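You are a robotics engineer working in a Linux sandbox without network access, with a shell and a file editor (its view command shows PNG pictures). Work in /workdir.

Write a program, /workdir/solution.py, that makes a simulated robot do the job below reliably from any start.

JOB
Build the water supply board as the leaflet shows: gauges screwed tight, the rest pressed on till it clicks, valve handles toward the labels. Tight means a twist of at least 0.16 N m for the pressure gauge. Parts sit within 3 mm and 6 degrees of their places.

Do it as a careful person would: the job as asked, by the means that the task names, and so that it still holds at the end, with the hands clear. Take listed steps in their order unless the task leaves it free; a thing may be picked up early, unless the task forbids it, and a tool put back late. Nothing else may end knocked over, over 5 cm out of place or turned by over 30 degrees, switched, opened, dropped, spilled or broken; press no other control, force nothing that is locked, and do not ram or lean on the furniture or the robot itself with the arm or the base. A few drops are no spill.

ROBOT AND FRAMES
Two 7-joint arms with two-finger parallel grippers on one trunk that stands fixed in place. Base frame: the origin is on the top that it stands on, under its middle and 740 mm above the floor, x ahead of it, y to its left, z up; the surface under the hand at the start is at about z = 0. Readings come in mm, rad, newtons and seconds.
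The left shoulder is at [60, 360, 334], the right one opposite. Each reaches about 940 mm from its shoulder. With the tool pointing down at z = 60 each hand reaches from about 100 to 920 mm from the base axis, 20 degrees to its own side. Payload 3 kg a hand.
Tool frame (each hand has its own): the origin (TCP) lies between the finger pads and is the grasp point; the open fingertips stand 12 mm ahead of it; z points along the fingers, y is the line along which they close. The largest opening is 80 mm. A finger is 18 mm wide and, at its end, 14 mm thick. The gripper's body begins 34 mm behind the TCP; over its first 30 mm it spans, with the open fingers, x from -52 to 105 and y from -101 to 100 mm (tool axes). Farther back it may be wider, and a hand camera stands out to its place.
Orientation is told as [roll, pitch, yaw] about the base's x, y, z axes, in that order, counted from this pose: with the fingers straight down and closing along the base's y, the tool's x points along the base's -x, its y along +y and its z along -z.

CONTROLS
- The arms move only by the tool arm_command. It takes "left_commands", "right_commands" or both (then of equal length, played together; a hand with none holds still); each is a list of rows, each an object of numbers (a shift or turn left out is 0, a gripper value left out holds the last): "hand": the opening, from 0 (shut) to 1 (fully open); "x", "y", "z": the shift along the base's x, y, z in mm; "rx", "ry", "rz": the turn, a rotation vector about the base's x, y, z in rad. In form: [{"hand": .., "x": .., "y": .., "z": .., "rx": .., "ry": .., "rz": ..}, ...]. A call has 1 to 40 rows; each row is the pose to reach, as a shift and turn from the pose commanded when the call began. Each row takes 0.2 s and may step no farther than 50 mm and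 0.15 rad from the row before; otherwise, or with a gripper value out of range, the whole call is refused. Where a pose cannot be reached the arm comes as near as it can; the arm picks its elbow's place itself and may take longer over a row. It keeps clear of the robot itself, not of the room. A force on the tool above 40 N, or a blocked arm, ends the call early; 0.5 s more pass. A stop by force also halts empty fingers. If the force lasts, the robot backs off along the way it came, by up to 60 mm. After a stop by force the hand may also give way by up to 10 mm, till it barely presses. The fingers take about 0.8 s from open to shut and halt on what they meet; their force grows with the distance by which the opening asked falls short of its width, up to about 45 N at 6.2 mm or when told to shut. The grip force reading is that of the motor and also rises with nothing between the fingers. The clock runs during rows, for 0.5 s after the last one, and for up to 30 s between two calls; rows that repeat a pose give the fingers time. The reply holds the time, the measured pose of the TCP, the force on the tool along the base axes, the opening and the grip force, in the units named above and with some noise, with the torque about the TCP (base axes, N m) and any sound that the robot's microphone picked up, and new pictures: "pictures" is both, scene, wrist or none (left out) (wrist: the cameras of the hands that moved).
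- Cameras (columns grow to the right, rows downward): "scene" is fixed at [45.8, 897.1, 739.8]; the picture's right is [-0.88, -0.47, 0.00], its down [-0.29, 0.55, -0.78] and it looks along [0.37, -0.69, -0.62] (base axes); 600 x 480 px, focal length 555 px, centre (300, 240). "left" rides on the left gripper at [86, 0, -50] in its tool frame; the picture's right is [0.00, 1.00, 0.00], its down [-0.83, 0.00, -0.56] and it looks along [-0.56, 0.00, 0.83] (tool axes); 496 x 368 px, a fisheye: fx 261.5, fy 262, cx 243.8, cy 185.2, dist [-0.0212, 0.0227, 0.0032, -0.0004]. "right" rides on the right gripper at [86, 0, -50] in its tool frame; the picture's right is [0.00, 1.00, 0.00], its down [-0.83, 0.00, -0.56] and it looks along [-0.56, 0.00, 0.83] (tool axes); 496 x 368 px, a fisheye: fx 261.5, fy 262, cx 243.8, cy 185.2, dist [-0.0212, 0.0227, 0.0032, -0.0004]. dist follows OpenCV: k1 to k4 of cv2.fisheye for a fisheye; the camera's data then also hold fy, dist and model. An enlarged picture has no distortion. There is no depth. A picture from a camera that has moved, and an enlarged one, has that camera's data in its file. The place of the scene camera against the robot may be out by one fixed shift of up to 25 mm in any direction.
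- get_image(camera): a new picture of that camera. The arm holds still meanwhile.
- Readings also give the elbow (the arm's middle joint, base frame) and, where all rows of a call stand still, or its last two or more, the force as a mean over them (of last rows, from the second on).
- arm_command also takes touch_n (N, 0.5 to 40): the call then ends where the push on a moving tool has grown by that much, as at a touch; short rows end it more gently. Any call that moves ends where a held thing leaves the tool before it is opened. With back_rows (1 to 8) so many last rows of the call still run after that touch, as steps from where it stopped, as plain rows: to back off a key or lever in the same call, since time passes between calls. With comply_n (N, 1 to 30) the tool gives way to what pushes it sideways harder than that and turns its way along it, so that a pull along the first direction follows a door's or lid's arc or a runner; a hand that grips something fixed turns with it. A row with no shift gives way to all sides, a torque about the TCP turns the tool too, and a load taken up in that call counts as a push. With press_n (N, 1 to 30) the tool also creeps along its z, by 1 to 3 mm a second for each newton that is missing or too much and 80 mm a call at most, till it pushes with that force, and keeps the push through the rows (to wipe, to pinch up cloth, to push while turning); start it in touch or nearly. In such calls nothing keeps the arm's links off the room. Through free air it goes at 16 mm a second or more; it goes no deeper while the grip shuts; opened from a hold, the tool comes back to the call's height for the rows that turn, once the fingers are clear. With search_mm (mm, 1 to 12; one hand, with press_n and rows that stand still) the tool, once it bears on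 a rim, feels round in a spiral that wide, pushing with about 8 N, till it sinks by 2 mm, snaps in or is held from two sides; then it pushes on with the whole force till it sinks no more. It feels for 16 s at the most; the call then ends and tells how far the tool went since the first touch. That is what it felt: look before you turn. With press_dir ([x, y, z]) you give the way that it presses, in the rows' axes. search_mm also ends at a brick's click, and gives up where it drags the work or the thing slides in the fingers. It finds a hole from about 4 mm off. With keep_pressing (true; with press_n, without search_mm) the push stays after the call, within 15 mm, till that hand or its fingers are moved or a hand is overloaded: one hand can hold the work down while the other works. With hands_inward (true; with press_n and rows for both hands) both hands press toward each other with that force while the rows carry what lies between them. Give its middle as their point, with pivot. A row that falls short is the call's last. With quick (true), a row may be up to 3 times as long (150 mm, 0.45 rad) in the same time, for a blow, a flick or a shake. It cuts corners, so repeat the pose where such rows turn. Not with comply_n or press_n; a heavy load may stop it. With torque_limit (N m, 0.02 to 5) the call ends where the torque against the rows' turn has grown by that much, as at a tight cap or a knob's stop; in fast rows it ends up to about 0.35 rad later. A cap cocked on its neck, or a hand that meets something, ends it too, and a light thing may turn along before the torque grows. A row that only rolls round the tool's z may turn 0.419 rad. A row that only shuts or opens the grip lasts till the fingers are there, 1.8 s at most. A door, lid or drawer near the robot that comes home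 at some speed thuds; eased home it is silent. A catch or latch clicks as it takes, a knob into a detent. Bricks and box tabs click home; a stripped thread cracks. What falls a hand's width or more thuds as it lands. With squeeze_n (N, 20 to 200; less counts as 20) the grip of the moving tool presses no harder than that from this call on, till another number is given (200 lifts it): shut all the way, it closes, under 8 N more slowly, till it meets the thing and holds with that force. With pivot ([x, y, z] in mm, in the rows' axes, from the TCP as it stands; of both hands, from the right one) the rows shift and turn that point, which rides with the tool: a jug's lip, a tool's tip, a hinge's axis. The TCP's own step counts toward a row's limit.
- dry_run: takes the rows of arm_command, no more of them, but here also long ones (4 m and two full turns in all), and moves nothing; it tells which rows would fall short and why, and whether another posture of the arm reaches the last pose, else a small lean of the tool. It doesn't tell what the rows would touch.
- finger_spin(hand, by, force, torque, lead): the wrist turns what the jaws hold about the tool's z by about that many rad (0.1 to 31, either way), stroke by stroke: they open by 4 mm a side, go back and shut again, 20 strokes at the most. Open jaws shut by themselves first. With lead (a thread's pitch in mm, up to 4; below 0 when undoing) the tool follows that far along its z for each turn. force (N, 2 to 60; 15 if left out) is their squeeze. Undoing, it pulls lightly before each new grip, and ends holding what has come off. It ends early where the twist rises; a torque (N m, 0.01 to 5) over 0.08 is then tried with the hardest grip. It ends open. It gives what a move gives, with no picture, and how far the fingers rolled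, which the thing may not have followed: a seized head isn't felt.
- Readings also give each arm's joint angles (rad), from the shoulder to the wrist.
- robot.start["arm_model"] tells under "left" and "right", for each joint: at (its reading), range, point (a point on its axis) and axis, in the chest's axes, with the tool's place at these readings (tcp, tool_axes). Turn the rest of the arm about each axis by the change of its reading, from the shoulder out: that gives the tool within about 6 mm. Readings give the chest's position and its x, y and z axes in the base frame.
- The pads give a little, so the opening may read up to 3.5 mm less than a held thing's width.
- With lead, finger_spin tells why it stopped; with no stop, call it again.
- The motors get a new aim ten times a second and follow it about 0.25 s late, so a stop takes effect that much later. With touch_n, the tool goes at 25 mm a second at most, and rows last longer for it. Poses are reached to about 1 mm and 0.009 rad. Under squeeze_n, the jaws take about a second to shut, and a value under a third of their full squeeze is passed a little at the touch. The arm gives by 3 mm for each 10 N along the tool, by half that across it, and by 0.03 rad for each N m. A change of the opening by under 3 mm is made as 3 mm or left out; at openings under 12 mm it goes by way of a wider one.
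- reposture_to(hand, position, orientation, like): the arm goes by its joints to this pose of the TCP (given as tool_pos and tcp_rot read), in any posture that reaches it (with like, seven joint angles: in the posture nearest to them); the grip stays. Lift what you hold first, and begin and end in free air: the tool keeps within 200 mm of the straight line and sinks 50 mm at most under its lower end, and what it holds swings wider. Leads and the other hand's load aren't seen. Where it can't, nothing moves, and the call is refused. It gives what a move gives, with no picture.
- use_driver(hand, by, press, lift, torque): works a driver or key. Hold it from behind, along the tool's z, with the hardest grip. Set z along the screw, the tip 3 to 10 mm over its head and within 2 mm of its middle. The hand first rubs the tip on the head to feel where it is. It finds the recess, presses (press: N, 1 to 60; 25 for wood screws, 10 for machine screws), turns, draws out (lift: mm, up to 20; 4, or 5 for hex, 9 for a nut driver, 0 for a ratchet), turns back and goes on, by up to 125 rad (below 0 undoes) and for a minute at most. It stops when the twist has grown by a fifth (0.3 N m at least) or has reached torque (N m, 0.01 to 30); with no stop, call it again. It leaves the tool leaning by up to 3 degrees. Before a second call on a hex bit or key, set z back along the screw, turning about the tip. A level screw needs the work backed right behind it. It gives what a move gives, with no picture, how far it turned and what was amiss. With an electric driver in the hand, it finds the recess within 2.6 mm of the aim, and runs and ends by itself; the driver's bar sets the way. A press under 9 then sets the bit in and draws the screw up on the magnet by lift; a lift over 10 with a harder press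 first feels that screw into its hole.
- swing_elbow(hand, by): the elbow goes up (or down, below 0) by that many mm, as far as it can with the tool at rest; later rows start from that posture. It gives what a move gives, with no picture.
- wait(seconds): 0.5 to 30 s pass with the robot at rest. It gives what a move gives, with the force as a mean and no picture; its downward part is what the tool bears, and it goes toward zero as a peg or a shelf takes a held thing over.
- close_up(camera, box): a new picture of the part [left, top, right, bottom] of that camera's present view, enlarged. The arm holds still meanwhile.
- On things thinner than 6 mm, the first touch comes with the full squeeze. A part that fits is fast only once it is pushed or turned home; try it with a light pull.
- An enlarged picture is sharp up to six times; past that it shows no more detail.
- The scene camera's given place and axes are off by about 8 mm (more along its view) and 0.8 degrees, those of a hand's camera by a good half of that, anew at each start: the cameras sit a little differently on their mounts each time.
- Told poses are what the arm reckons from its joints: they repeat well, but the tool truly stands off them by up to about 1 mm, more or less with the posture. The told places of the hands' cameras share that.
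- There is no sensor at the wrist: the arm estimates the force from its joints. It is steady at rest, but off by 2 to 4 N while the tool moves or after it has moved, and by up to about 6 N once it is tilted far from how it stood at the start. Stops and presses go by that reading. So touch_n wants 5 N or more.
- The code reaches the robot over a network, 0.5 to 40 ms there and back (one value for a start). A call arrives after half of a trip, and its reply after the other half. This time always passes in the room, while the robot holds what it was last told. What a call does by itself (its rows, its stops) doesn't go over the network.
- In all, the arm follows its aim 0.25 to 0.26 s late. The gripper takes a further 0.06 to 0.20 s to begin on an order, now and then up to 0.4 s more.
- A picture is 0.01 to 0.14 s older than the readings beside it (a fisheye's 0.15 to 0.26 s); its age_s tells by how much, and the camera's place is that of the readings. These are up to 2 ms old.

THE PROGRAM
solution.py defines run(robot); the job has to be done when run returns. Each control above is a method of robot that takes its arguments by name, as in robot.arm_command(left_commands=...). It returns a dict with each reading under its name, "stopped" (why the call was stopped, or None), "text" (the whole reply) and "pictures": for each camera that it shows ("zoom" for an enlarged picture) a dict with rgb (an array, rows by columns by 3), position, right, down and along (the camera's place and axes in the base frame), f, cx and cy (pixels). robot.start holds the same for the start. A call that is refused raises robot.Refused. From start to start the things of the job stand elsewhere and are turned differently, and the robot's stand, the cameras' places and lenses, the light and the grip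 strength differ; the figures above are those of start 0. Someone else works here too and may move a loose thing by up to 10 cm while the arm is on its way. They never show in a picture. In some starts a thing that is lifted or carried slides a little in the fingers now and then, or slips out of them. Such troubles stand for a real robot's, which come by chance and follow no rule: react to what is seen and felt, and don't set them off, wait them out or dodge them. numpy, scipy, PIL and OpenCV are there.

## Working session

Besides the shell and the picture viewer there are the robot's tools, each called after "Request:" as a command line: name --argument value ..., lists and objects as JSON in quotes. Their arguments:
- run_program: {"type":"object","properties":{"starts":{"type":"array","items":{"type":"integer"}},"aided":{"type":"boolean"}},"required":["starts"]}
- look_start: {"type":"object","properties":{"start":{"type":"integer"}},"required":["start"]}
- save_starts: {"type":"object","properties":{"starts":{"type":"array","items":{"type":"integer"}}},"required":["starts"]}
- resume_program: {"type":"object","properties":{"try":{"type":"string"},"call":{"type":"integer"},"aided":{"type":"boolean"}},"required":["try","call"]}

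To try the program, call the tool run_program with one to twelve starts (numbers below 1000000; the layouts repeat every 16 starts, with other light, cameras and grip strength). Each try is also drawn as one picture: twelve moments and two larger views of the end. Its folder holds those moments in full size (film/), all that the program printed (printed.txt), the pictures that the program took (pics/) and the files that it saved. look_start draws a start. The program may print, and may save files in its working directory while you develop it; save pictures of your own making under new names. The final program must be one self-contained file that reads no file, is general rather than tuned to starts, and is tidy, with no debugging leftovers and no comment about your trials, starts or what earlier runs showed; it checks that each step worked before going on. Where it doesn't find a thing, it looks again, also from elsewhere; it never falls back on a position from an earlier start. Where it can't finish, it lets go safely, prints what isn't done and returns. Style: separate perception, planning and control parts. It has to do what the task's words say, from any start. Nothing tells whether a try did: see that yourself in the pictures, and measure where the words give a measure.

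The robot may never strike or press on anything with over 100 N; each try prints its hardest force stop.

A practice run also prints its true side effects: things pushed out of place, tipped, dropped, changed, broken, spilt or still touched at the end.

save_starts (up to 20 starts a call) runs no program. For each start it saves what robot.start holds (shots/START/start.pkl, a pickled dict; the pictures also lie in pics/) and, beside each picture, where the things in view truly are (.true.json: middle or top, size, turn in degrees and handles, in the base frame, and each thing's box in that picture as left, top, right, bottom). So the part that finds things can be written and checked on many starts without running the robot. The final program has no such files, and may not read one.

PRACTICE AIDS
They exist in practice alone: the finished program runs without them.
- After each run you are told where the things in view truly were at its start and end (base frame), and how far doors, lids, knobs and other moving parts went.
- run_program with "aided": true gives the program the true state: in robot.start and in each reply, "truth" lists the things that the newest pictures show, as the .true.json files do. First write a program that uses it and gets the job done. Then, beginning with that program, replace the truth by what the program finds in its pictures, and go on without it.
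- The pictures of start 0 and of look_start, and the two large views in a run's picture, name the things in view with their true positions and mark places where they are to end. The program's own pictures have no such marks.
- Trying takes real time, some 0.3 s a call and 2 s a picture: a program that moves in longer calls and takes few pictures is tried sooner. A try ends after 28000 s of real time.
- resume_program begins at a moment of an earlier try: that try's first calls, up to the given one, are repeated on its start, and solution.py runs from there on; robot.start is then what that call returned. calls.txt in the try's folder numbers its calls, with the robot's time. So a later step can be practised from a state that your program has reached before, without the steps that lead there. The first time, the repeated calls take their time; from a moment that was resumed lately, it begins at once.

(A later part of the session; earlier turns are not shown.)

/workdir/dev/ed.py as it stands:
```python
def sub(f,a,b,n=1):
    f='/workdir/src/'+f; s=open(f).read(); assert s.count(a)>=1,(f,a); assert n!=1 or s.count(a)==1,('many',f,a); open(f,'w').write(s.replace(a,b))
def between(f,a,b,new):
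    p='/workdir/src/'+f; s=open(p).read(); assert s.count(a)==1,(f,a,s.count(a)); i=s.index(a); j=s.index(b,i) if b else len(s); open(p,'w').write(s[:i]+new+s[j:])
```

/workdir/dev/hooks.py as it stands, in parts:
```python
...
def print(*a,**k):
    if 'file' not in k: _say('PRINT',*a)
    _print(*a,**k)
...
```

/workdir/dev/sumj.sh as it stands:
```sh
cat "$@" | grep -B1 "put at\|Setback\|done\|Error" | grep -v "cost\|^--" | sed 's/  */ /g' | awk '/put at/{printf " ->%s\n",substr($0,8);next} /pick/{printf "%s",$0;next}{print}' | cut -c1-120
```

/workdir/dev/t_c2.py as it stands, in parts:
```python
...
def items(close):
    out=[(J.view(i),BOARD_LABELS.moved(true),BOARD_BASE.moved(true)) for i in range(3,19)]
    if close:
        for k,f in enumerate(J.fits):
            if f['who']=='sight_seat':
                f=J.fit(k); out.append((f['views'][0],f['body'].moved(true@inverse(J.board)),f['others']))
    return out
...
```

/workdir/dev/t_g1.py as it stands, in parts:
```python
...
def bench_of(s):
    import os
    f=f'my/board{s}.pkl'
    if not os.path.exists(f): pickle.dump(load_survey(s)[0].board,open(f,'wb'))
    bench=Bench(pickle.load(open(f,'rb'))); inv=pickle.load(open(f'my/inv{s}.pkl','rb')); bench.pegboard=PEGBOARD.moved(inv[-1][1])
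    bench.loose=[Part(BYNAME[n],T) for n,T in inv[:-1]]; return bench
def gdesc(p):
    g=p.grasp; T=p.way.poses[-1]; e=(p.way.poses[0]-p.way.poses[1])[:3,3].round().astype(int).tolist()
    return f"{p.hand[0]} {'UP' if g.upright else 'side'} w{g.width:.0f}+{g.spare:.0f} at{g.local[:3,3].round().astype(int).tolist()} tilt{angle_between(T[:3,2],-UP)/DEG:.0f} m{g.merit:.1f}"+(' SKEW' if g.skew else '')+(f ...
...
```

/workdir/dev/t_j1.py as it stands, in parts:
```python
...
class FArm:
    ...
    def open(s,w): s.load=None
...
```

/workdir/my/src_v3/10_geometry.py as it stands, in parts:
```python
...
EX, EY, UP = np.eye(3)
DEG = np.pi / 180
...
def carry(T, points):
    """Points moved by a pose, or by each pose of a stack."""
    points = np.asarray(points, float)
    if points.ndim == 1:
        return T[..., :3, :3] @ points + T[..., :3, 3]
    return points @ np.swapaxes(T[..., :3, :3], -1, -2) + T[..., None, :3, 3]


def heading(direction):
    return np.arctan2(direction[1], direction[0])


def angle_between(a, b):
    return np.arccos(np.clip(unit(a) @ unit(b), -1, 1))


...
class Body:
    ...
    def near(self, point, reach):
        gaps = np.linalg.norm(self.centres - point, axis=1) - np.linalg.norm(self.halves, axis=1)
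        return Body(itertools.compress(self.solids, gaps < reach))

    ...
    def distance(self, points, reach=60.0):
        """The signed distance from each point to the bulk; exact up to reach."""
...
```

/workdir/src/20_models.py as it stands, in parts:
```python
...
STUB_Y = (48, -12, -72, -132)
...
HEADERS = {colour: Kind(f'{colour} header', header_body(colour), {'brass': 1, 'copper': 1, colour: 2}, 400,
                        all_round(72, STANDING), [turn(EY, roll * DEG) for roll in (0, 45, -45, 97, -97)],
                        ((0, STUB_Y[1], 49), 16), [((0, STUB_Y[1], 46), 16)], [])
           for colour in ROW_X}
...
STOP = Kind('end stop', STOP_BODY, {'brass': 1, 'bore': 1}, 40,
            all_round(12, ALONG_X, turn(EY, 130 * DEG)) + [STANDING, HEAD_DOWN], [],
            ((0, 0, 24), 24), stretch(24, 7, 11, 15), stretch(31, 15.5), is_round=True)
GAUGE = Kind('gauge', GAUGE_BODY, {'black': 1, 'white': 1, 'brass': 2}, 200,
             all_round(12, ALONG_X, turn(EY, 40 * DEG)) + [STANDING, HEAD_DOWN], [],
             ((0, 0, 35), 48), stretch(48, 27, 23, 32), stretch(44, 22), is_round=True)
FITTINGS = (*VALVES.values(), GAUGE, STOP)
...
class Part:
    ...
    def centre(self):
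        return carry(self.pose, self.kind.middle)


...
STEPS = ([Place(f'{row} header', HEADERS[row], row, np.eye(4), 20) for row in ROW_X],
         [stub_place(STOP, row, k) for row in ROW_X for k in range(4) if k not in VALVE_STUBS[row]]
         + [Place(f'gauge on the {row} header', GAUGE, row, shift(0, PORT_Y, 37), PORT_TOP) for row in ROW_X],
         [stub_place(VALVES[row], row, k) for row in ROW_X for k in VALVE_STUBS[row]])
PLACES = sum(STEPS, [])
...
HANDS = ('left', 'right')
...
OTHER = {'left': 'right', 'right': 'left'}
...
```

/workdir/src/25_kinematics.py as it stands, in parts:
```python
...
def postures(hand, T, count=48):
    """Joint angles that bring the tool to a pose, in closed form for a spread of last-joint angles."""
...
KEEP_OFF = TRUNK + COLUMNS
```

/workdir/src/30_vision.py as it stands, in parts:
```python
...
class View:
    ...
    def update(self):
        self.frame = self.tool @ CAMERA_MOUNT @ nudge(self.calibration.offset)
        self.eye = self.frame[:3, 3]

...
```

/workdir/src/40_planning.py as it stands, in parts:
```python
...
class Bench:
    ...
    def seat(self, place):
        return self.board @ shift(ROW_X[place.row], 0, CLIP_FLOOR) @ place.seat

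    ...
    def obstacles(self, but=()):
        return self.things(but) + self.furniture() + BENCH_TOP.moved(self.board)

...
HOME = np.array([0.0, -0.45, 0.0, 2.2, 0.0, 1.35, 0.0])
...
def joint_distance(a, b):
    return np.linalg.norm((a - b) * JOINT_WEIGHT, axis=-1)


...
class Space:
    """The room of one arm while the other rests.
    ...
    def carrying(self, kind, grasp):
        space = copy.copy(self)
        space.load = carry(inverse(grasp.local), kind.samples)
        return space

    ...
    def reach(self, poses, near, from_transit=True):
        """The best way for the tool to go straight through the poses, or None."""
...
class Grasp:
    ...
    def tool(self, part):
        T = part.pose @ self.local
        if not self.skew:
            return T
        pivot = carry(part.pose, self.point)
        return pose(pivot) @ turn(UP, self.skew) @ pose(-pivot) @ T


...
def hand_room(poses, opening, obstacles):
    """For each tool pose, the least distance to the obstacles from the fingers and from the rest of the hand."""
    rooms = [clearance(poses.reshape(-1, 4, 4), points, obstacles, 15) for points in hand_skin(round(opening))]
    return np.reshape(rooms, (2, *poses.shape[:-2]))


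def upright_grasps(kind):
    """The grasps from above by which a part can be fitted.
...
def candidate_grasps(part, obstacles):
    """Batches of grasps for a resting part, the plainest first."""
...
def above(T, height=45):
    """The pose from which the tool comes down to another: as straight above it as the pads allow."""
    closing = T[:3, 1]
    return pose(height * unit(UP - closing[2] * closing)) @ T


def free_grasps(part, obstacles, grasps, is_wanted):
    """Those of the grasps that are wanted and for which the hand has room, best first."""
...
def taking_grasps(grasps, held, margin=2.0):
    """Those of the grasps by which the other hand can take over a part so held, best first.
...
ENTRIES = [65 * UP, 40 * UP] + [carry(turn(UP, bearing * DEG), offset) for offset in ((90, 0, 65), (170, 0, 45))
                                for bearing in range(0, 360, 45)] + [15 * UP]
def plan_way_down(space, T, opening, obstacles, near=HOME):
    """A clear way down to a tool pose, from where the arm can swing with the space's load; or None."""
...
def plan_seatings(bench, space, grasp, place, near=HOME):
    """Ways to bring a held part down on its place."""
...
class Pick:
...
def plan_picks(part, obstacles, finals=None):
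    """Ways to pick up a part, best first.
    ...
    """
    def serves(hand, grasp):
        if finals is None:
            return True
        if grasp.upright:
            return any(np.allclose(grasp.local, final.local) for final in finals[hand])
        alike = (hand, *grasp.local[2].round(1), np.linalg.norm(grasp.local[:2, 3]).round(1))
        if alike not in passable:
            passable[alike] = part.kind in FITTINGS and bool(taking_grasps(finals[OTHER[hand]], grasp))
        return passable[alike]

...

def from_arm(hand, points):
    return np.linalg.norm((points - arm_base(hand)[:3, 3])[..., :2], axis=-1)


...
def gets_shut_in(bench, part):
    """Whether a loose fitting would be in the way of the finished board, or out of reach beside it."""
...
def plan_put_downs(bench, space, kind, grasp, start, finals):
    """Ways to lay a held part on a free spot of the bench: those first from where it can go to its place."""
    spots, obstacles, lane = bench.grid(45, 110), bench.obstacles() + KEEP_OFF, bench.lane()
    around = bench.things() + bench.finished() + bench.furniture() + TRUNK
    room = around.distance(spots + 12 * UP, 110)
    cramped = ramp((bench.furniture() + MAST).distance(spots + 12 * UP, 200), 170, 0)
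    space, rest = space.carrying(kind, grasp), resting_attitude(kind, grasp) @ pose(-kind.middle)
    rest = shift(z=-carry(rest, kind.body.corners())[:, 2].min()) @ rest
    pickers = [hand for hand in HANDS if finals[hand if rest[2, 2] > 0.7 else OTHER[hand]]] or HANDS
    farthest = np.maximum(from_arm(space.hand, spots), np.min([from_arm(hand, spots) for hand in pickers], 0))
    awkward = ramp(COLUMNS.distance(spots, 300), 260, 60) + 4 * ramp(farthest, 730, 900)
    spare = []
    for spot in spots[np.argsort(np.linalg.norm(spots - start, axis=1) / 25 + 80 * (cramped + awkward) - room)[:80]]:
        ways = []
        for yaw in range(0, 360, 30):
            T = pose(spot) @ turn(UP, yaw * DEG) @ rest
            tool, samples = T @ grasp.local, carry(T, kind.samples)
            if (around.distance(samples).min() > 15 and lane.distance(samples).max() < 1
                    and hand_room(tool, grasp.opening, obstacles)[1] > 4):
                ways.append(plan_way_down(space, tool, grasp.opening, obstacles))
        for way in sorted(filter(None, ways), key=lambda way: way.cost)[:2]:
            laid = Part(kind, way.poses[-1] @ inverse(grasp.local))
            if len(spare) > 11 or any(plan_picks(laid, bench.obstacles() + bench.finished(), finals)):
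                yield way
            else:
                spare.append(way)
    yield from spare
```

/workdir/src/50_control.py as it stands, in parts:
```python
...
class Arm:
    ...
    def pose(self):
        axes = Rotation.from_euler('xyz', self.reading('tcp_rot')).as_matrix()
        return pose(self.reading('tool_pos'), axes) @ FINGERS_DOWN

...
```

```bash
cd /workdir && export OMP_NUM_THREADS=1 OPENBLAS_NUM_THREADS=1; python - <<'EOF'
exec(open('/workdir/dev/ed.py').read())
sub('20_models.py',"((0, STUB_Y[1], 49), 16)","((0, STUB_Y[1], 50.5), 16)")
EOF
(python dev/t_j1.py 1 2 3 4 6 > my/ga.txt 2>&1 &) ; timeout 560 python dev/t_j1.py 9 10 13 14 > my/gb.txt 2>&1; sleep 20; bash dev/sumj.sh my/ga.txt my/gb.txt | head -70
```

```text
 pick gauge [178 29] l side w48+12 at[4, 0, 27] tilt0 m11.3 e[90, 0, 65] -> [637. 361. 23.]
 pick blue valve [ 472 -101] r side w12+12 at[0, -10, 73] tilt28 m2.8 -> [ 454. -481. 14.]
 pick blue valve [ 17 190] r side w24+12 at[2, -8, 64] tilt34 m5.1 e[0, 0, 40] -> [ 409. -481. 14.]
start 1 done 12 t 51
 pick end stop [454 5] l side w31+12 at[10, 3, 16] tilt36 m4.5 SKEW -> [630. 355. 12.]
 pick blue header [ 263 -597] r UP w16+12 at[0, -12, 50] tilt0 m21.8 -> [ 315. -620. 32.]
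Setback: the red header could not be gripped.
Setback: the red header could not be gripped.
 pick blue valve [250 310] r side w24+12 at[2, -7, 12] tilt13 m6.8 e[90, 0, 65] -> [ 405. -576. 15.]
start 2 done 6 t 32
 pick gauge [481 30] l UP w48+12 at[0, 0, 35] tilt0 m20.9 -> [678. 317. 22.]
start 3 done 12 t 29
 pick blue valve [206 370] r side w12+12 at[24, -17, 35] tilt29 m1.7 e[64, -64, 65] -> [ 408. -483. 14.]
start 4 done 12 t 30
 pick end stop [137 242] r side w31+12 at[7, -7, 16] tilt45 m1.7 e[90, 0, 65] -> [ 410. -482. 12.]
start 6 done 12 t 35
 pick end stop [511 -6] l side w31+12 at[6, -6, 16] tilt21 m4.6 SKEW -> [635. 406. 12.]
 pick end stop [585 192] l side w31+12 at[9, -5, 16] tilt31 m2.8 -> [635. 406. 12.]
 pick red valve [148 230] r side w24+12 at[1, 3, 55] tilt4 m9.8 e[90, 0, 65] -> [ 410. -481. 14.]
 pick blue valve [723 242] l side w24+12 at[1, -3, 14] tilt3 m11.1 -> [140. 7. 14.]
start 9 done 12 t 59
 pick end stop [ 80 222] r side w24+7 at[9, -2, 14] tilt28 m-1.7 e[64, -64, 65] -> [ 404. -532. 12.]
start 10 done 12 t 32
 pick gauge [485 -9] r side w48+12 at[3, 0, 25] tilt30 m8.2 -> [ 500. -526. 23.]
 pick blue header [ 199 -505] r side w16+12 at[0, -13, 49] tilt15 m10.5 e[-120, -120, 45] -> [ 320. -615. 32.]
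start 13 done 12 t 31
 pick end stop [518 62] l side w31+12 at[8, -3, 16] tilt42 m7.2 SKEW -> [636. 316. 12.]
 pick gauge [589 161] l side w48+12 at[-1, 2, 30] tilt30 m9.8 e[64, 64, 65] -> [636. 316. 22.]
 pick blue valve [ 11 192] l side w12+12 at[35, -15, 35] tilt46 m-1.1 SKEW -> [ 96. 140. 15.]
start 14 done 12 t 46
```

```bash
cd /workdir && export OMP_NUM_THREADS=1 OPENBLAS_NUM_THREADS=1; grep -A22 "^start 2 \[" my/ga.txt | cut -c1-150; cat > dev/t_g7.py <<'EOF'
import sys; argv=sys.argv; __name__='x'
exec(open('/workdir/dev/t_g1.py').read())
for s in map(int,argv[1:]):
    bench=bench_of(s); print('start',s,bench.board[:2,3].round())
    for place in STEPS[0]:
        part=next(p for p in bench.loose if p.kind is place.kind)
        print(part.kind.name,part.centre.round(),'yaw',round(heading(part.pose[:3,0])/DEG))
        for g in upright_grasps(part.kind):
            out=[]
            for hand in HANDS:
                sp=Space(hand,bench.obstacles())
                w=next(plan_seatings(bench,sp,g,place),None)
                obs=bench.obstacles([part]); T=g.tool(part)
                p=hand_room(T,g.opening,obs+KEEP_OFF).min()>1 and plan_way_down(Space(hand,obs).carrying(part.kind,g),T,g.opening,obs+KEEP_OFF)
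                out.append(f"{hand[0]}: seat {w.cost if w else np.inf:4.1f} q4 {postures(hand,w.poses[2])[joint_distance(postures(hand,w.poses[2]),w.posture).argmin()][3] if w else 0:.2f} pick {p.cost if p else np.inf:4.1f}")
            print('   z',g.local[:3,2].round(2),'x',g.local[:3,0].round(2),*out)
        bench.loose.remove(part); bench.fitted[place]=Part(place.kind,bench.seat(place))
EOF
python dev/t_g7.py 2 10 13
```

```text
start 2 [ 280. -155.]
     pick end stop [454   5] l side w31+12 at[10, 3, 16] tilt36 m4.5 SKEW
        put at [630. 355.  12.]
     pick blue header [ 263 -597] r UP w16+12 at[0, -12, 50] tilt0 m21.8
        put at [ 315. -620.   32.]
Setback: the red header could not be gripped.
Setback: the red header could not be gripped.
     pick blue header [ 315 -620] r UP w16+12 at[0, -12, 50] tilt20 m18.9
  blue header right cost 6.6 t 16
     pick end stop [456  67] r side w24+12 at[6, 0, -2] tilt26 m2.5 SKEW e[64, 64, 65]
  end stop on stub 2 of the blue header left cost 2.3 t 19
     pick gauge [415 181] l UP w48+12 at[0, 0, 35] tilt0 m21.8
  gauge on the blue header left cost 4.3 t 20
     pick blue valve [238  69] r side w24+12 at[0, 7, 14] tilt10 m9.0
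  blue valve on stub 1 of the blue header left cost 4.2 t 22
     pick blue valve [86 75] r side w24+12 at[1, -3, 4] tilt26 m8.4
  blue valve on stub 3 of the blue header left cost 3.4 t 24
     pick blue valve [250 310] r side w24+12 at[2, -7, 12] tilt13 m6.8 e[90, 0, 65]
        put at [ 405. -576.   15.]
     pick blue valve [ 405 -576] r side w24+12 at[1, -3, 14] tilt4 m11.0
  blue valve on stub 4 of the blue header left cost 2.4 t 32
start 2 done 6 t 32
start 3 [ 330. -105.]
start 2 [ 280. -155.]
red header [ 228. -474.   32.] yaw 98
   z [-0.  0. -1.] x [ 1. -0. -0.] l: seat  2.6 q4 2.03 pick  inf r: seat  4.0 q4 2.90 pick  inf
   z [-0.34  0.   -0.94] x [ 0.94 -0.   -0.34] l: seat  2.7 q4 1.89 pick  inf r: seat  2.7 q4 2.71 pick  inf
   z [ 0.34  0.   -0.94] x [ 0.94 -0.    0.34] l: seat  2.8 q4 2.09 pick  inf r: seat  7.2 q4 2.57 pick  inf
   z [ 0. -0. -1.] x [-1.  0. -0.] l: seat  2.7 q4 2.05 pick  inf r: seat  3.5 q4 2.90 pick  inf
   z [-0.34 -0.   -0.94] x [-0.94  0.    0.34] l: seat  2.6 q4 1.89 pick  inf r: seat  2.1 q4 2.71 pick  inf
   z [ 0.34 -0.   -0.94] x [-0.94  0.   -0.34] l: seat  3.3 q4 2.08 pick  inf r: seat  6.5 q4 2.88 pick  inf
blue header [ 263. -597.   32.] yaw -107
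   z [-0.  0. -1.] x [ 1. -0. -0.] l: seat  2.7 q4 2.20 pick  inf r: seat  inf q4 0.00 pick  9.1
   z [-0.34  0.   -0.94] x [ 0.94 -0.   -0.34] l: seat  inf q4 0.00 pick  inf r: seat  inf q4 0.00 pick  3.6
   z [ 0.34  0.   -0.94] x [ 0.94 -0.    0.34] l: seat  3.0 q4 2.17 pick  inf r: seat  7.2 q4 2.89 pick  8.2
   z [ 0. -0. -1.] x [-1.  0. -0.] l: seat  2.9 q4 2.20 pick  inf r: seat  inf q4 0.00 pick  7.3
   z [-0.34 -0.   -0.94] x [-0.94  0.    0.34] l: seat  2.6 q4 2.11 pick  inf r: seat  7.2 q4 2.90 pick  3.3
   z [ 0.34 -0.   -0.94] x [-0.94  0.   -0.34] l: seat  4.6 q4 2.21 pick  inf r: seat  7.6 q4 2.89 pick  7.7
start 10 [ 280. -155.]
red header [ 426. -441.   32.] yaw -82
   z [-0.  0. -1.] x [ 1. -0. -0.] l: seat  2.6 q4 2.03 pick  inf r: seat  4.0 q4 2.90 pick  5.4
   z [-0.34  0.   -0.94] x [ 0.94 -0.   -0.34] l: seat  2.7 q4 1.89 pick  inf r: seat  2.7 q4 2.71 pick  2.7
   z [ 0.34  0.   -0.94] x [ 0.94 -0.    0.34] l: seat  2.8 q4 2.08 pick  inf r: seat  7.2 q4 2.57 pick  inf
   z [ 0. -0. -1.] x [-1.  0. -0.] l: seat  2.7 q4 2.04 pick  inf r: seat  3.5 q4 2.90 pick  5.5
   z [-0.34 -0.   -0.94] x [-0.94  0.    0.34] l: seat  2.6 q4 1.89 pick  inf r: seat  2.1 q4 2.71 pick  2.3
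   z [ 0.34 -0.   -0.94] x [-0.94  0.   -0.34] l: seat  3.3 q4 2.08 pick  inf r: seat  6.5 q4 2.90 pick  inf
blue header [ 243. -566.   32.] yaw -79
   z [-0.  0. -1.] x [ 1. -0. -0.] l: seat  2.7 q4 2.20 pick  inf r: seat  inf q4 0.00 pick  inf
   z [-0.34  0.   -0.94] x [ 0.94 -0.   -0.34] l: seat  inf q4 0.00 pick  inf r: seat  inf q4 0.00 pick  4.4
   z [ 0.34  0.   -0.94] x [ 0.94 -0.    0.34] l: seat  3.0 q4 2.17 pick  inf r: seat  7.2 q4 2.89 pick  7.4
   z [ 0. -0. -1.] x [-1.  0. -0.] l: seat  2.9 q4 2.20 pick  inf r: seat  inf q4 0.00 pick  inf
   z [-0.34 -0.   -0.94] x [-0.94  0.    0.34] l: seat  2.6 q4 2.11 pick  inf r: seat  7.2 q4 2.90 pick  4.2
   z [ 0.34 -0.   -0.94] x [-0.94  0.   -0.34] l: seat  4.6 q4 2.21 pick  inf r: seat  7.6 q4 2.89 pick  6.8
start 13 [ 330. -105.]
red header [ 424. -382.   32.] yaw 90
   z [-0.  0. -1.] x [ 1. -0. -0.] l: seat  2.5 q4 2.10 pick  inf r: seat  2.7 q4 2.69 pick  2.9
   z [-0.34  0.   -0.94] x [ 0.94 -0.   -0.34] l: seat  2.6 q4 1.93 pick  3.5 r: seat  2.7 q4 2.49 pick  5.2
   z [ 0.34  0.   -0.94] x [ 0.94 -0.    0.34] l: seat  2.7 q4 2.15 pick  inf r: seat  4.6 q4 2.67 pick  2.7
   z [ 0. -0. -1.] x [-1.  0. -0.] l: seat  2.5 q4 2.11 pick  inf r: seat  2.4 q4 2.69 pick  2.7
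   z [-0.34 -0.   -0.94] x [-0.94  0.    0.34] l: seat  2.4 q4 1.93 pick  5.2 r: seat  2.8 q4 2.48 pick  2.6
   z [ 0.34 -0.   -0.94] x [-0.94  0.   -0.34] l: seat  3.1 q4 2.17 pick  inf r: seat  5.0 q4 2.66 pick  2.8
blue header [ 199. -505.   32.] yaw 82
   z [-0.  0. -1.] x [ 1. -0. -0.] l: seat  2.6 q4 2.29 pick  inf r: seat  4.7 q4 2.83 pick  inf
   z [-0.34  0.   -0.94] x [ 0.94 -0.   -0.34] l: seat  inf q4 0.00 pick  inf r: seat  inf q4 0.00 pick  inf
   z [ 0.34  0.   -0.94] x [ 0.94 -0.    0.34] l: seat  2.7 q4 2.30 pick  inf r: seat  7.3 q4 2.72 pick  inf
   z [ 0. -0. -1.] x [-1.  0. -0.] l: seat  2.7 q4 2.29 pick  inf r: seat  4.2 q4 2.83 pick  inf
   z [-0.34 -0.   -0.94] x [-0.94  0.    0.34] l: seat  2.5 q4 2.19 pick  inf r: seat  2.5 q4 2.78 pick  inf
   z [ 0.34 -0.   -0.94] x [-0.94  0.   -0.34] l: seat  3.7 q4 2.32 pick  inf r: seat  7.7 q4 2.72 pick  inf
```

```bash
cd /workdir && export OMP_NUM_THREADS=1 OPENBLAS_NUM_THREADS=1; cat > dev/t_g8.py <<'EOF'
import sys; argv=sys.argv; __name__='x'
exec(open('/workdir/dev/t_g1.py').read())
bench=bench_of(2); part=next(p for p in bench.loose if p.kind is HEADERS['red'])
print([ (p.kind.name,p.centre.round().tolist()) for p in bench.loose if np.linalg.norm(p.centre-part.centre)<300])
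obs=bench.obstacles([part]); nearby=(obs+KEEP_OFF).near(part.centre,330)
gs=next(candidate_grasps(part,nearby)); print(len(gs))
fg=list(free_grasps(part,nearby,gs,lambda g:True)); print(len(fg))
sp=Space('right',obs); n=0
for k,g in enumerate(fg):
    T=g.tool(part); s=sp.carrying(part.kind,g)
    P=postures('right',T,144)
    r=s.reach([above(T),T],HOME,from_transit=False)
    w=r and plan_way_down(s,T,g.opening,obs+KEEP_OFF)
    if r or (k%40==0): print(k,'tilt',round(angle_between(T[:3,2],-UP)/DEG),T[:3,2].round(2),'n post',len(P),'reach',r and round(r.cost,1),'way',w and round(w.cost,1)); n+=1
    if n>45: break
EOF
python dev/t_g8.py
```

```text
[('red header', [228.0, -474.0, 32.0]), ('blue header', [263.0, -597.0, 32.0])]
582
522
0 tilt 0 [-0.  0. -1.] n post 63 reach None way None
40 tilt 15 [ 0.03  0.26 -0.97] n post 69 reach 6.9 way None
54 tilt 15 [-0.2  -0.16 -0.97] n post 70 reach 7.0 way None
55 tilt 15 [-0.2  -0.16 -0.97] n post 76 reach 6.1 way None
57 tilt 15 [ 0.1   0.24 -0.97] n post 85 reach 6.4 way None
80 tilt 0 [-0.  0. -1.] n post 64 reach None way None
116 tilt 15 [-0.16 -0.21 -0.97] n post 84 reach 6.8 way None
117 tilt 15 [-0.16 -0.21 -0.97] n post 88 reach 5.6 way None
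120 tilt 0 [-0.  0. -1.] n post 38 reach None way None
130 tilt 15 [ 0.03  0.26 -0.97] n post 69 reach 6.9 way None
144 tilt 15 [-0.2  -0.16 -0.97] n post 70 reach 7.0 way None
145 tilt 15 [-0.2  -0.16 -0.97] n post 76 reach 6.1 way None
154 tilt 15 [ 0.03  0.26 -0.97] n post 66 reach 7.1 way None
160 tilt 15 [-0.21  0.16 -0.97] n post 15 reach None way None
169 tilt 15 [-0.2  -0.16 -0.97] n post 67 reach 7.3 way None
170 tilt 15 [-0.2  -0.16 -0.97] n post 72 reach 6.3 way None
171 tilt 15 [ 0.16  0.21 -0.97] n post 88 reach 6.2 way None
178 tilt 15 [ 0.1   0.24 -0.97] n post 85 reach 6.4 way None
200 tilt 0 [-0.  0. -1.] n post 66 reach None way None
217 tilt 15 [-0.16 -0.21 -0.97] n post 84 reach 6.8 way None
218 tilt 15 [-0.16 -0.21 -0.97] n post 88 reach 5.6 way None
224 tilt 30 [-0.07  0.5  -0.87] n post 15 reach 7.5 way 6.9
225 tilt 30 [-0.19  0.46 -0.87] n post 34 reach 5.6 way 6.0
226 tilt 30 [-0.31  0.39 -0.87] n post 54 reach 5.2 way 4.9
227 tilt 30 [-0.31  0.39 -0.87] n post 40 reach 5.3 way 5.0
228 tilt 30 [-0.46  0.19 -0.87] n post 64 reach 4.9 way 4.3
229 tilt 30 [-0.46  0.19 -0.87] n post 32 reach 5.1 way 4.7
230 tilt 30 [-0.5   0.06 -0.87] n post 28 reach 5.3 way 5.1
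240 tilt 0 [-0.  0. -1.] n post 67 reach None way None
274 tilt 15 [ 0.03  0.26 -0.97] n post 66 reach 7.1 way None
280 tilt 15 [-0.21  0.16 -0.97] n post 15 reach None way None
289 tilt 15 [-0.2  -0.16 -0.97] n post 67 reach 7.3 way None
290 tilt 15 [-0.2  -0.16 -0.97] n post 72 reach 6.3 way None
291 tilt 15 [ 0.1   0.24 -0.97] n post 83 reach 6.4 way None
292 tilt 15 [ 0.16  0.21 -0.97] n post 88 reach 6.2 way None
298 tilt 30 [-0.4   0.3  -0.87] n post 68 reach 4.9 way 4.5
299 tilt 30 [-0.4   0.3  -0.87] n post 42 reach 5.1 way 4.8
312 tilt 15 [ 0.03  0.26 -0.97] n post 63 reach 7.7 way None
320 tilt 15 [-0.24  0.1  -0.97] n post 8 reach None way None
328 tilt 15 [-0.2  -0.16 -0.97] n post 68 reach 7.9 way None
329 tilt 15 [-0.2  -0.16 -0.97] n post 69 reach 6.4 way None
330 tilt 15 [-0.16 -0.21 -0.97] n post 81 reach 7.0 way None
331 tilt 15 [-0.16 -0.21 -0.97] n post 90 reach 5.6 way None
332 tilt 15 [ 0.16  0.21 -0.97] n post 84 reach 6.2 way None
333 tilt 30 [ 0.3   0.4  -0.87] n post 73 reach 7.6 way None
339 tilt 30 [-0.07  0.5  -0.87] n post 15 reach 7.5 way 6.9
```

```bash
cd /workdir && ls runs/024_start2 shots/2 shots/2/pics 2>/dev/null | head -30
```

```text
runs/024_start2:
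calls.txt
film
film.png
log.pkl
pics
printed.txt
solution.py

shots/2:
pics
start.pkl

shots/2/pics:
000_left.json
000_left.png
000_left.true.json
000_right.json
000_right.png
000_right.true.json
000_scene.json
000_scene.png
000_scene.true.json
```

```bash
cd /workdir && export OMP_NUM_THREADS=1 OPENBLAS_NUM_THREADS=1; python - <<'EOF'
exec(open('/workdir/dev/ed.py').read())
between('40_planning.py',"    def serves(hand, grasp):","def from_arm(hand, points):",'''    def attitude(hand, grasp):
        return hand, grasp.point, grasp.upright, *grasp.tool(part)[:3, :2].round(1).flat

    def serves(hand, grasp):
        if attitude(hand, grasp) in out_of_reach:
            return False
        if finals is None:
            return True
        if grasp.upright:
            return any(np.allclose(grasp.local, final.local) for final in finals[hand])
        alike = (hand, *grasp.local[2].round(1), np.linalg.norm(grasp.local[:2, 3]).round(1))
        if alike not in passable:
            passable[alike] = part.kind in FITTINGS and bool(taking_grasps(finals[OTHER[hand]], grasp))
        return passable[alike]

    spaces = {hand: Space(hand, obstacles) for hand in HANDS if from_arm(hand, part.centre) < 930}
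    obstacles, passable, out_of_reach = obstacles + KEEP_OFF, {}, set()
    nearby = obstacles.near(part.centre, 330)
    for grasps in candidate_grasps(part, nearby):
        useful = free_grasps(part, nearby, grasps, lambda grasp: any(serves(hand, grasp) for hand in spaces))
        for grasp in itertools.islice(useful, 150):
            ways = {hand: plan_way_down(spaces[hand].carrying(part.kind, grasp), grasp.tool(part), grasp.opening,
                                        obstacles) for hand in spaces if serves(hand, grasp)}
            out_of_reach.update(attitude(hand, grasp) for hand, way in ways.items() if not way)
            for hand in sorted(filter(ways.get, ways), key=lambda hand: ways[hand].cost):
                yield Pick(hand, part, grasp, ways[hand])


''')
sub('40_planning.py',"""    spare = []
    for spot in spots[np.argsort(np.linalg.norm(spots - start, axis=1) / 25 + 80 * (cramped + awkward) - room)[:80]]:
""","""    order, spare = np.argsort(np.linalg.norm(spots - start, axis=1) / 25 + 80 * (cramped + awkward) - room), []
    for gap, spot in itertools.product((15, 5), spots[order]):
""")
sub('40_planning.py',"around.distance(samples).min() > 15 and","around.distance(samples).min() > gap and")
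EOF
grep -n "def from_arm" -B3 -A3 src/40_planning.py | head -20
(python dev/t_j1.py 2 0 1 3 4 5 6 7 > my/ga.txt 2>&1 &) ; timeout 570 python dev/t_j1.py 8 9 10 11 12 13 14 15 > my/gb.txt 2>&1; sleep 5; bash dev/sumj.sh my/ga.txt my/gb.txt | head -70
```

```text
445-                yield Pick(hand, part, grasp, ways[hand])
446-
447-
448:def from_arm(hand, points):
449-    return np.linalg.norm((points - arm_base(hand)[:3, 3])[..., :2], axis=-1)
450-
451-
 pick end stop [454 5] l side w31+12 at[10, 3, 16] tilt36 m4.5 SKEW -> [630. 355. 12.]
 pick red header [ 228 -474] r side w16+12 at[-3, -12, 52] tilt30 m8.5 -> [ 540. -576. 32.]
 pick end stop [630 355] l side w24+12 at[6, 3, 7] tilt5 m9.5 -> [315. 355. 12.]
 pick blue valve [250 310] r side w24+12 at[2, -7, 12] tilt13 m6.8 e[90, 0, 65] -> [ 405. -532. 15.]
start 2 done 12 t 81
 pick gauge [604 272] l side w48+12 at[-1, 2, 30] tilt30 m9.8 -> [636. 505. 23.]
Setback: the end stop could not be gripped.
Setback: the end stop could not be gripped.
 pick gauge [475 3] l side w48+12 at[0, -3, 42] tilt15 m3.1 -> [636. 505. 23.]
start 0 done 11 t 44
 pick gauge [178 29] l side w48+12 at[4, 0, 27] tilt0 m11.3 e[90, 0, 65] -> [637. 361. 23.]
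 pick blue valve [ 472 -101] r side w12+12 at[0, -10, 73] tilt28 m2.8 -> [ 454. -481. 14.]
 pick blue valve [ 17 190] l side w24+12 at[2, -7, 62] tilt49 m1.9 e[90, 0, 65] -> [592. 405. 38.]
start 1 done 12 t 77
 pick gauge [481 30] l UP w48+12 at[0, 0, 35] tilt0 m20.9 -> [678. 317. 22.]
start 3 done 12 t 39
 pick blue valve [206 370] r side w12+12 at[24, -17, 35] tilt29 m1.7 e[64, -64, 65] -> [ 408. -483. 14.]
start 4 done 12 t 39
 pick end stop [655 360] l side w24+12 at[7, 0, 17] tilt22 m5.0 e[0, 90, 65] -> [635. 516. 12.]
 pick gauge [151 526] l side w48+12 at[2, 0, 30] tilt30 m9.8 e[90, 0, 65] -> [ 410. -238. 22.]
start 5 done 12 t 47
 pick end stop [137 242] r side w31+12 at[7, -7, 16] tilt45 m1.7 e[90, 0, 65] -> [ 410. -482. 12.]
start 6 done 12 t 43
 pick end stop [466 187] l side w31+12 at[10, 0, 16] tilt2 m2.0 SKEW -> [636. 416. 13.]
 pick red valve [147 242] r side w12+12 at[2, -9, 79] tilt19 m3.6 e[90, 0, 65] -> [ 455. -382. 16.]
 pick red valve [475 107] l side w24+12 at[0, 3, 5] tilt5 m10.2 -> [635. 511. 15.]
 pick end stop [517 216] r side w31+12 at[10, 2, 16] tilt42 m6.1 SKEW -> [ 455. -465. 13.]
 pick end stop [118 170] r side w31+7 at[7, 1, 16] tilt8 m4.6 -> [ 455. -332. 13.]
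 pick gauge [464 -8] r side w48+12 at[0, -2, 39] tilt15 m7.9 -> [ 455. -332. 22.]
start 8 done 12 t 69
 pick end stop [511 -6] l side w31+12 at[6, -6, 16] tilt21 m4.6 SKEW -> [635. 406. 12.]
 pick end stop [585 192] l side w31+12 at[9, -5, 16] tilt31 m2.8 -> [635. 406. 12.]
 pick red valve [148 230] r side w24+12 at[1, 3, 55] tilt4 m9.8 e[90, 0, 65] -> [ 410. -481. 14.]
 pick blue valve [723 242] l side w24+12 at[1, -3, 14] tilt3 m11.1 -> [140. 7. 14.]
start 9 done 12 t 79
 pick end stop [ 80 222] r side w24+7 at[9, -2, 14] tilt28 m-1.7 e[64, -64, 65] -> [ 404. -532. 12.]
start 10 done 12 t 38
 pick gauge [480 -9] r UP w48+12 at[0, 0, 35] tilt0 m21.0 -> [ 677. -428. 22.]
 pick gauge [457 161] l UP w48+12 at[0, 0, 35] tilt0 m21.8 -> [681. 415. 22.]
 pick end stop [523 202] r side w31+12 at[6, 8, 16] tilt43 m4.3 SKEW e[0, 90, 65] -> [ 453. -382. 12.]
start 11 done 12 t 49
 pick blue valve [464 96] l side w12+12 at[0, 3, 77] tilt2 m9.8 -> [682. 604. 15.]
 pick gauge [ 82 507] l side w48+12 at[-5, -1, 32] tilt45 m7.7 e[64, 64, 65] -> [ 408. -238. 21.]
start 12 done 12 t 43
 pick gauge [485 -9] r side w48+12 at[3, 0, 25] tilt30 m8.2 -> [ 500. -526. 23.]
 pick blue header [ 199 -505] r side w16+12 at[0, -13, 49] tilt15 m10.5 e[-120, -120, 45] -> [ 320. -615. 32.]
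start 13 done 12 t 40
 pick end stop [518 62] l side w31+12 at[8, -3, 16] tilt42 m7.2 SKEW -> [636. 316. 12.]
 pick gauge [589 161] l side w48+12 at[-1, 2, 30] tilt30 m9.8 e[64, 64, 65] -> [636. 316. 22.]
 pick blue valve [ 11 192] l side w12+12 at[35, -15, 35] tilt46 m-1.1 SKEW -> [ 96. 140. 15.]
start 14 done 12 t 52
 pick blue valve [517 529] l side w24+12 at[1, -3, 14] tilt4 m11.0 -> [141. 12. 15.]
start 15 done 12 t 42
```

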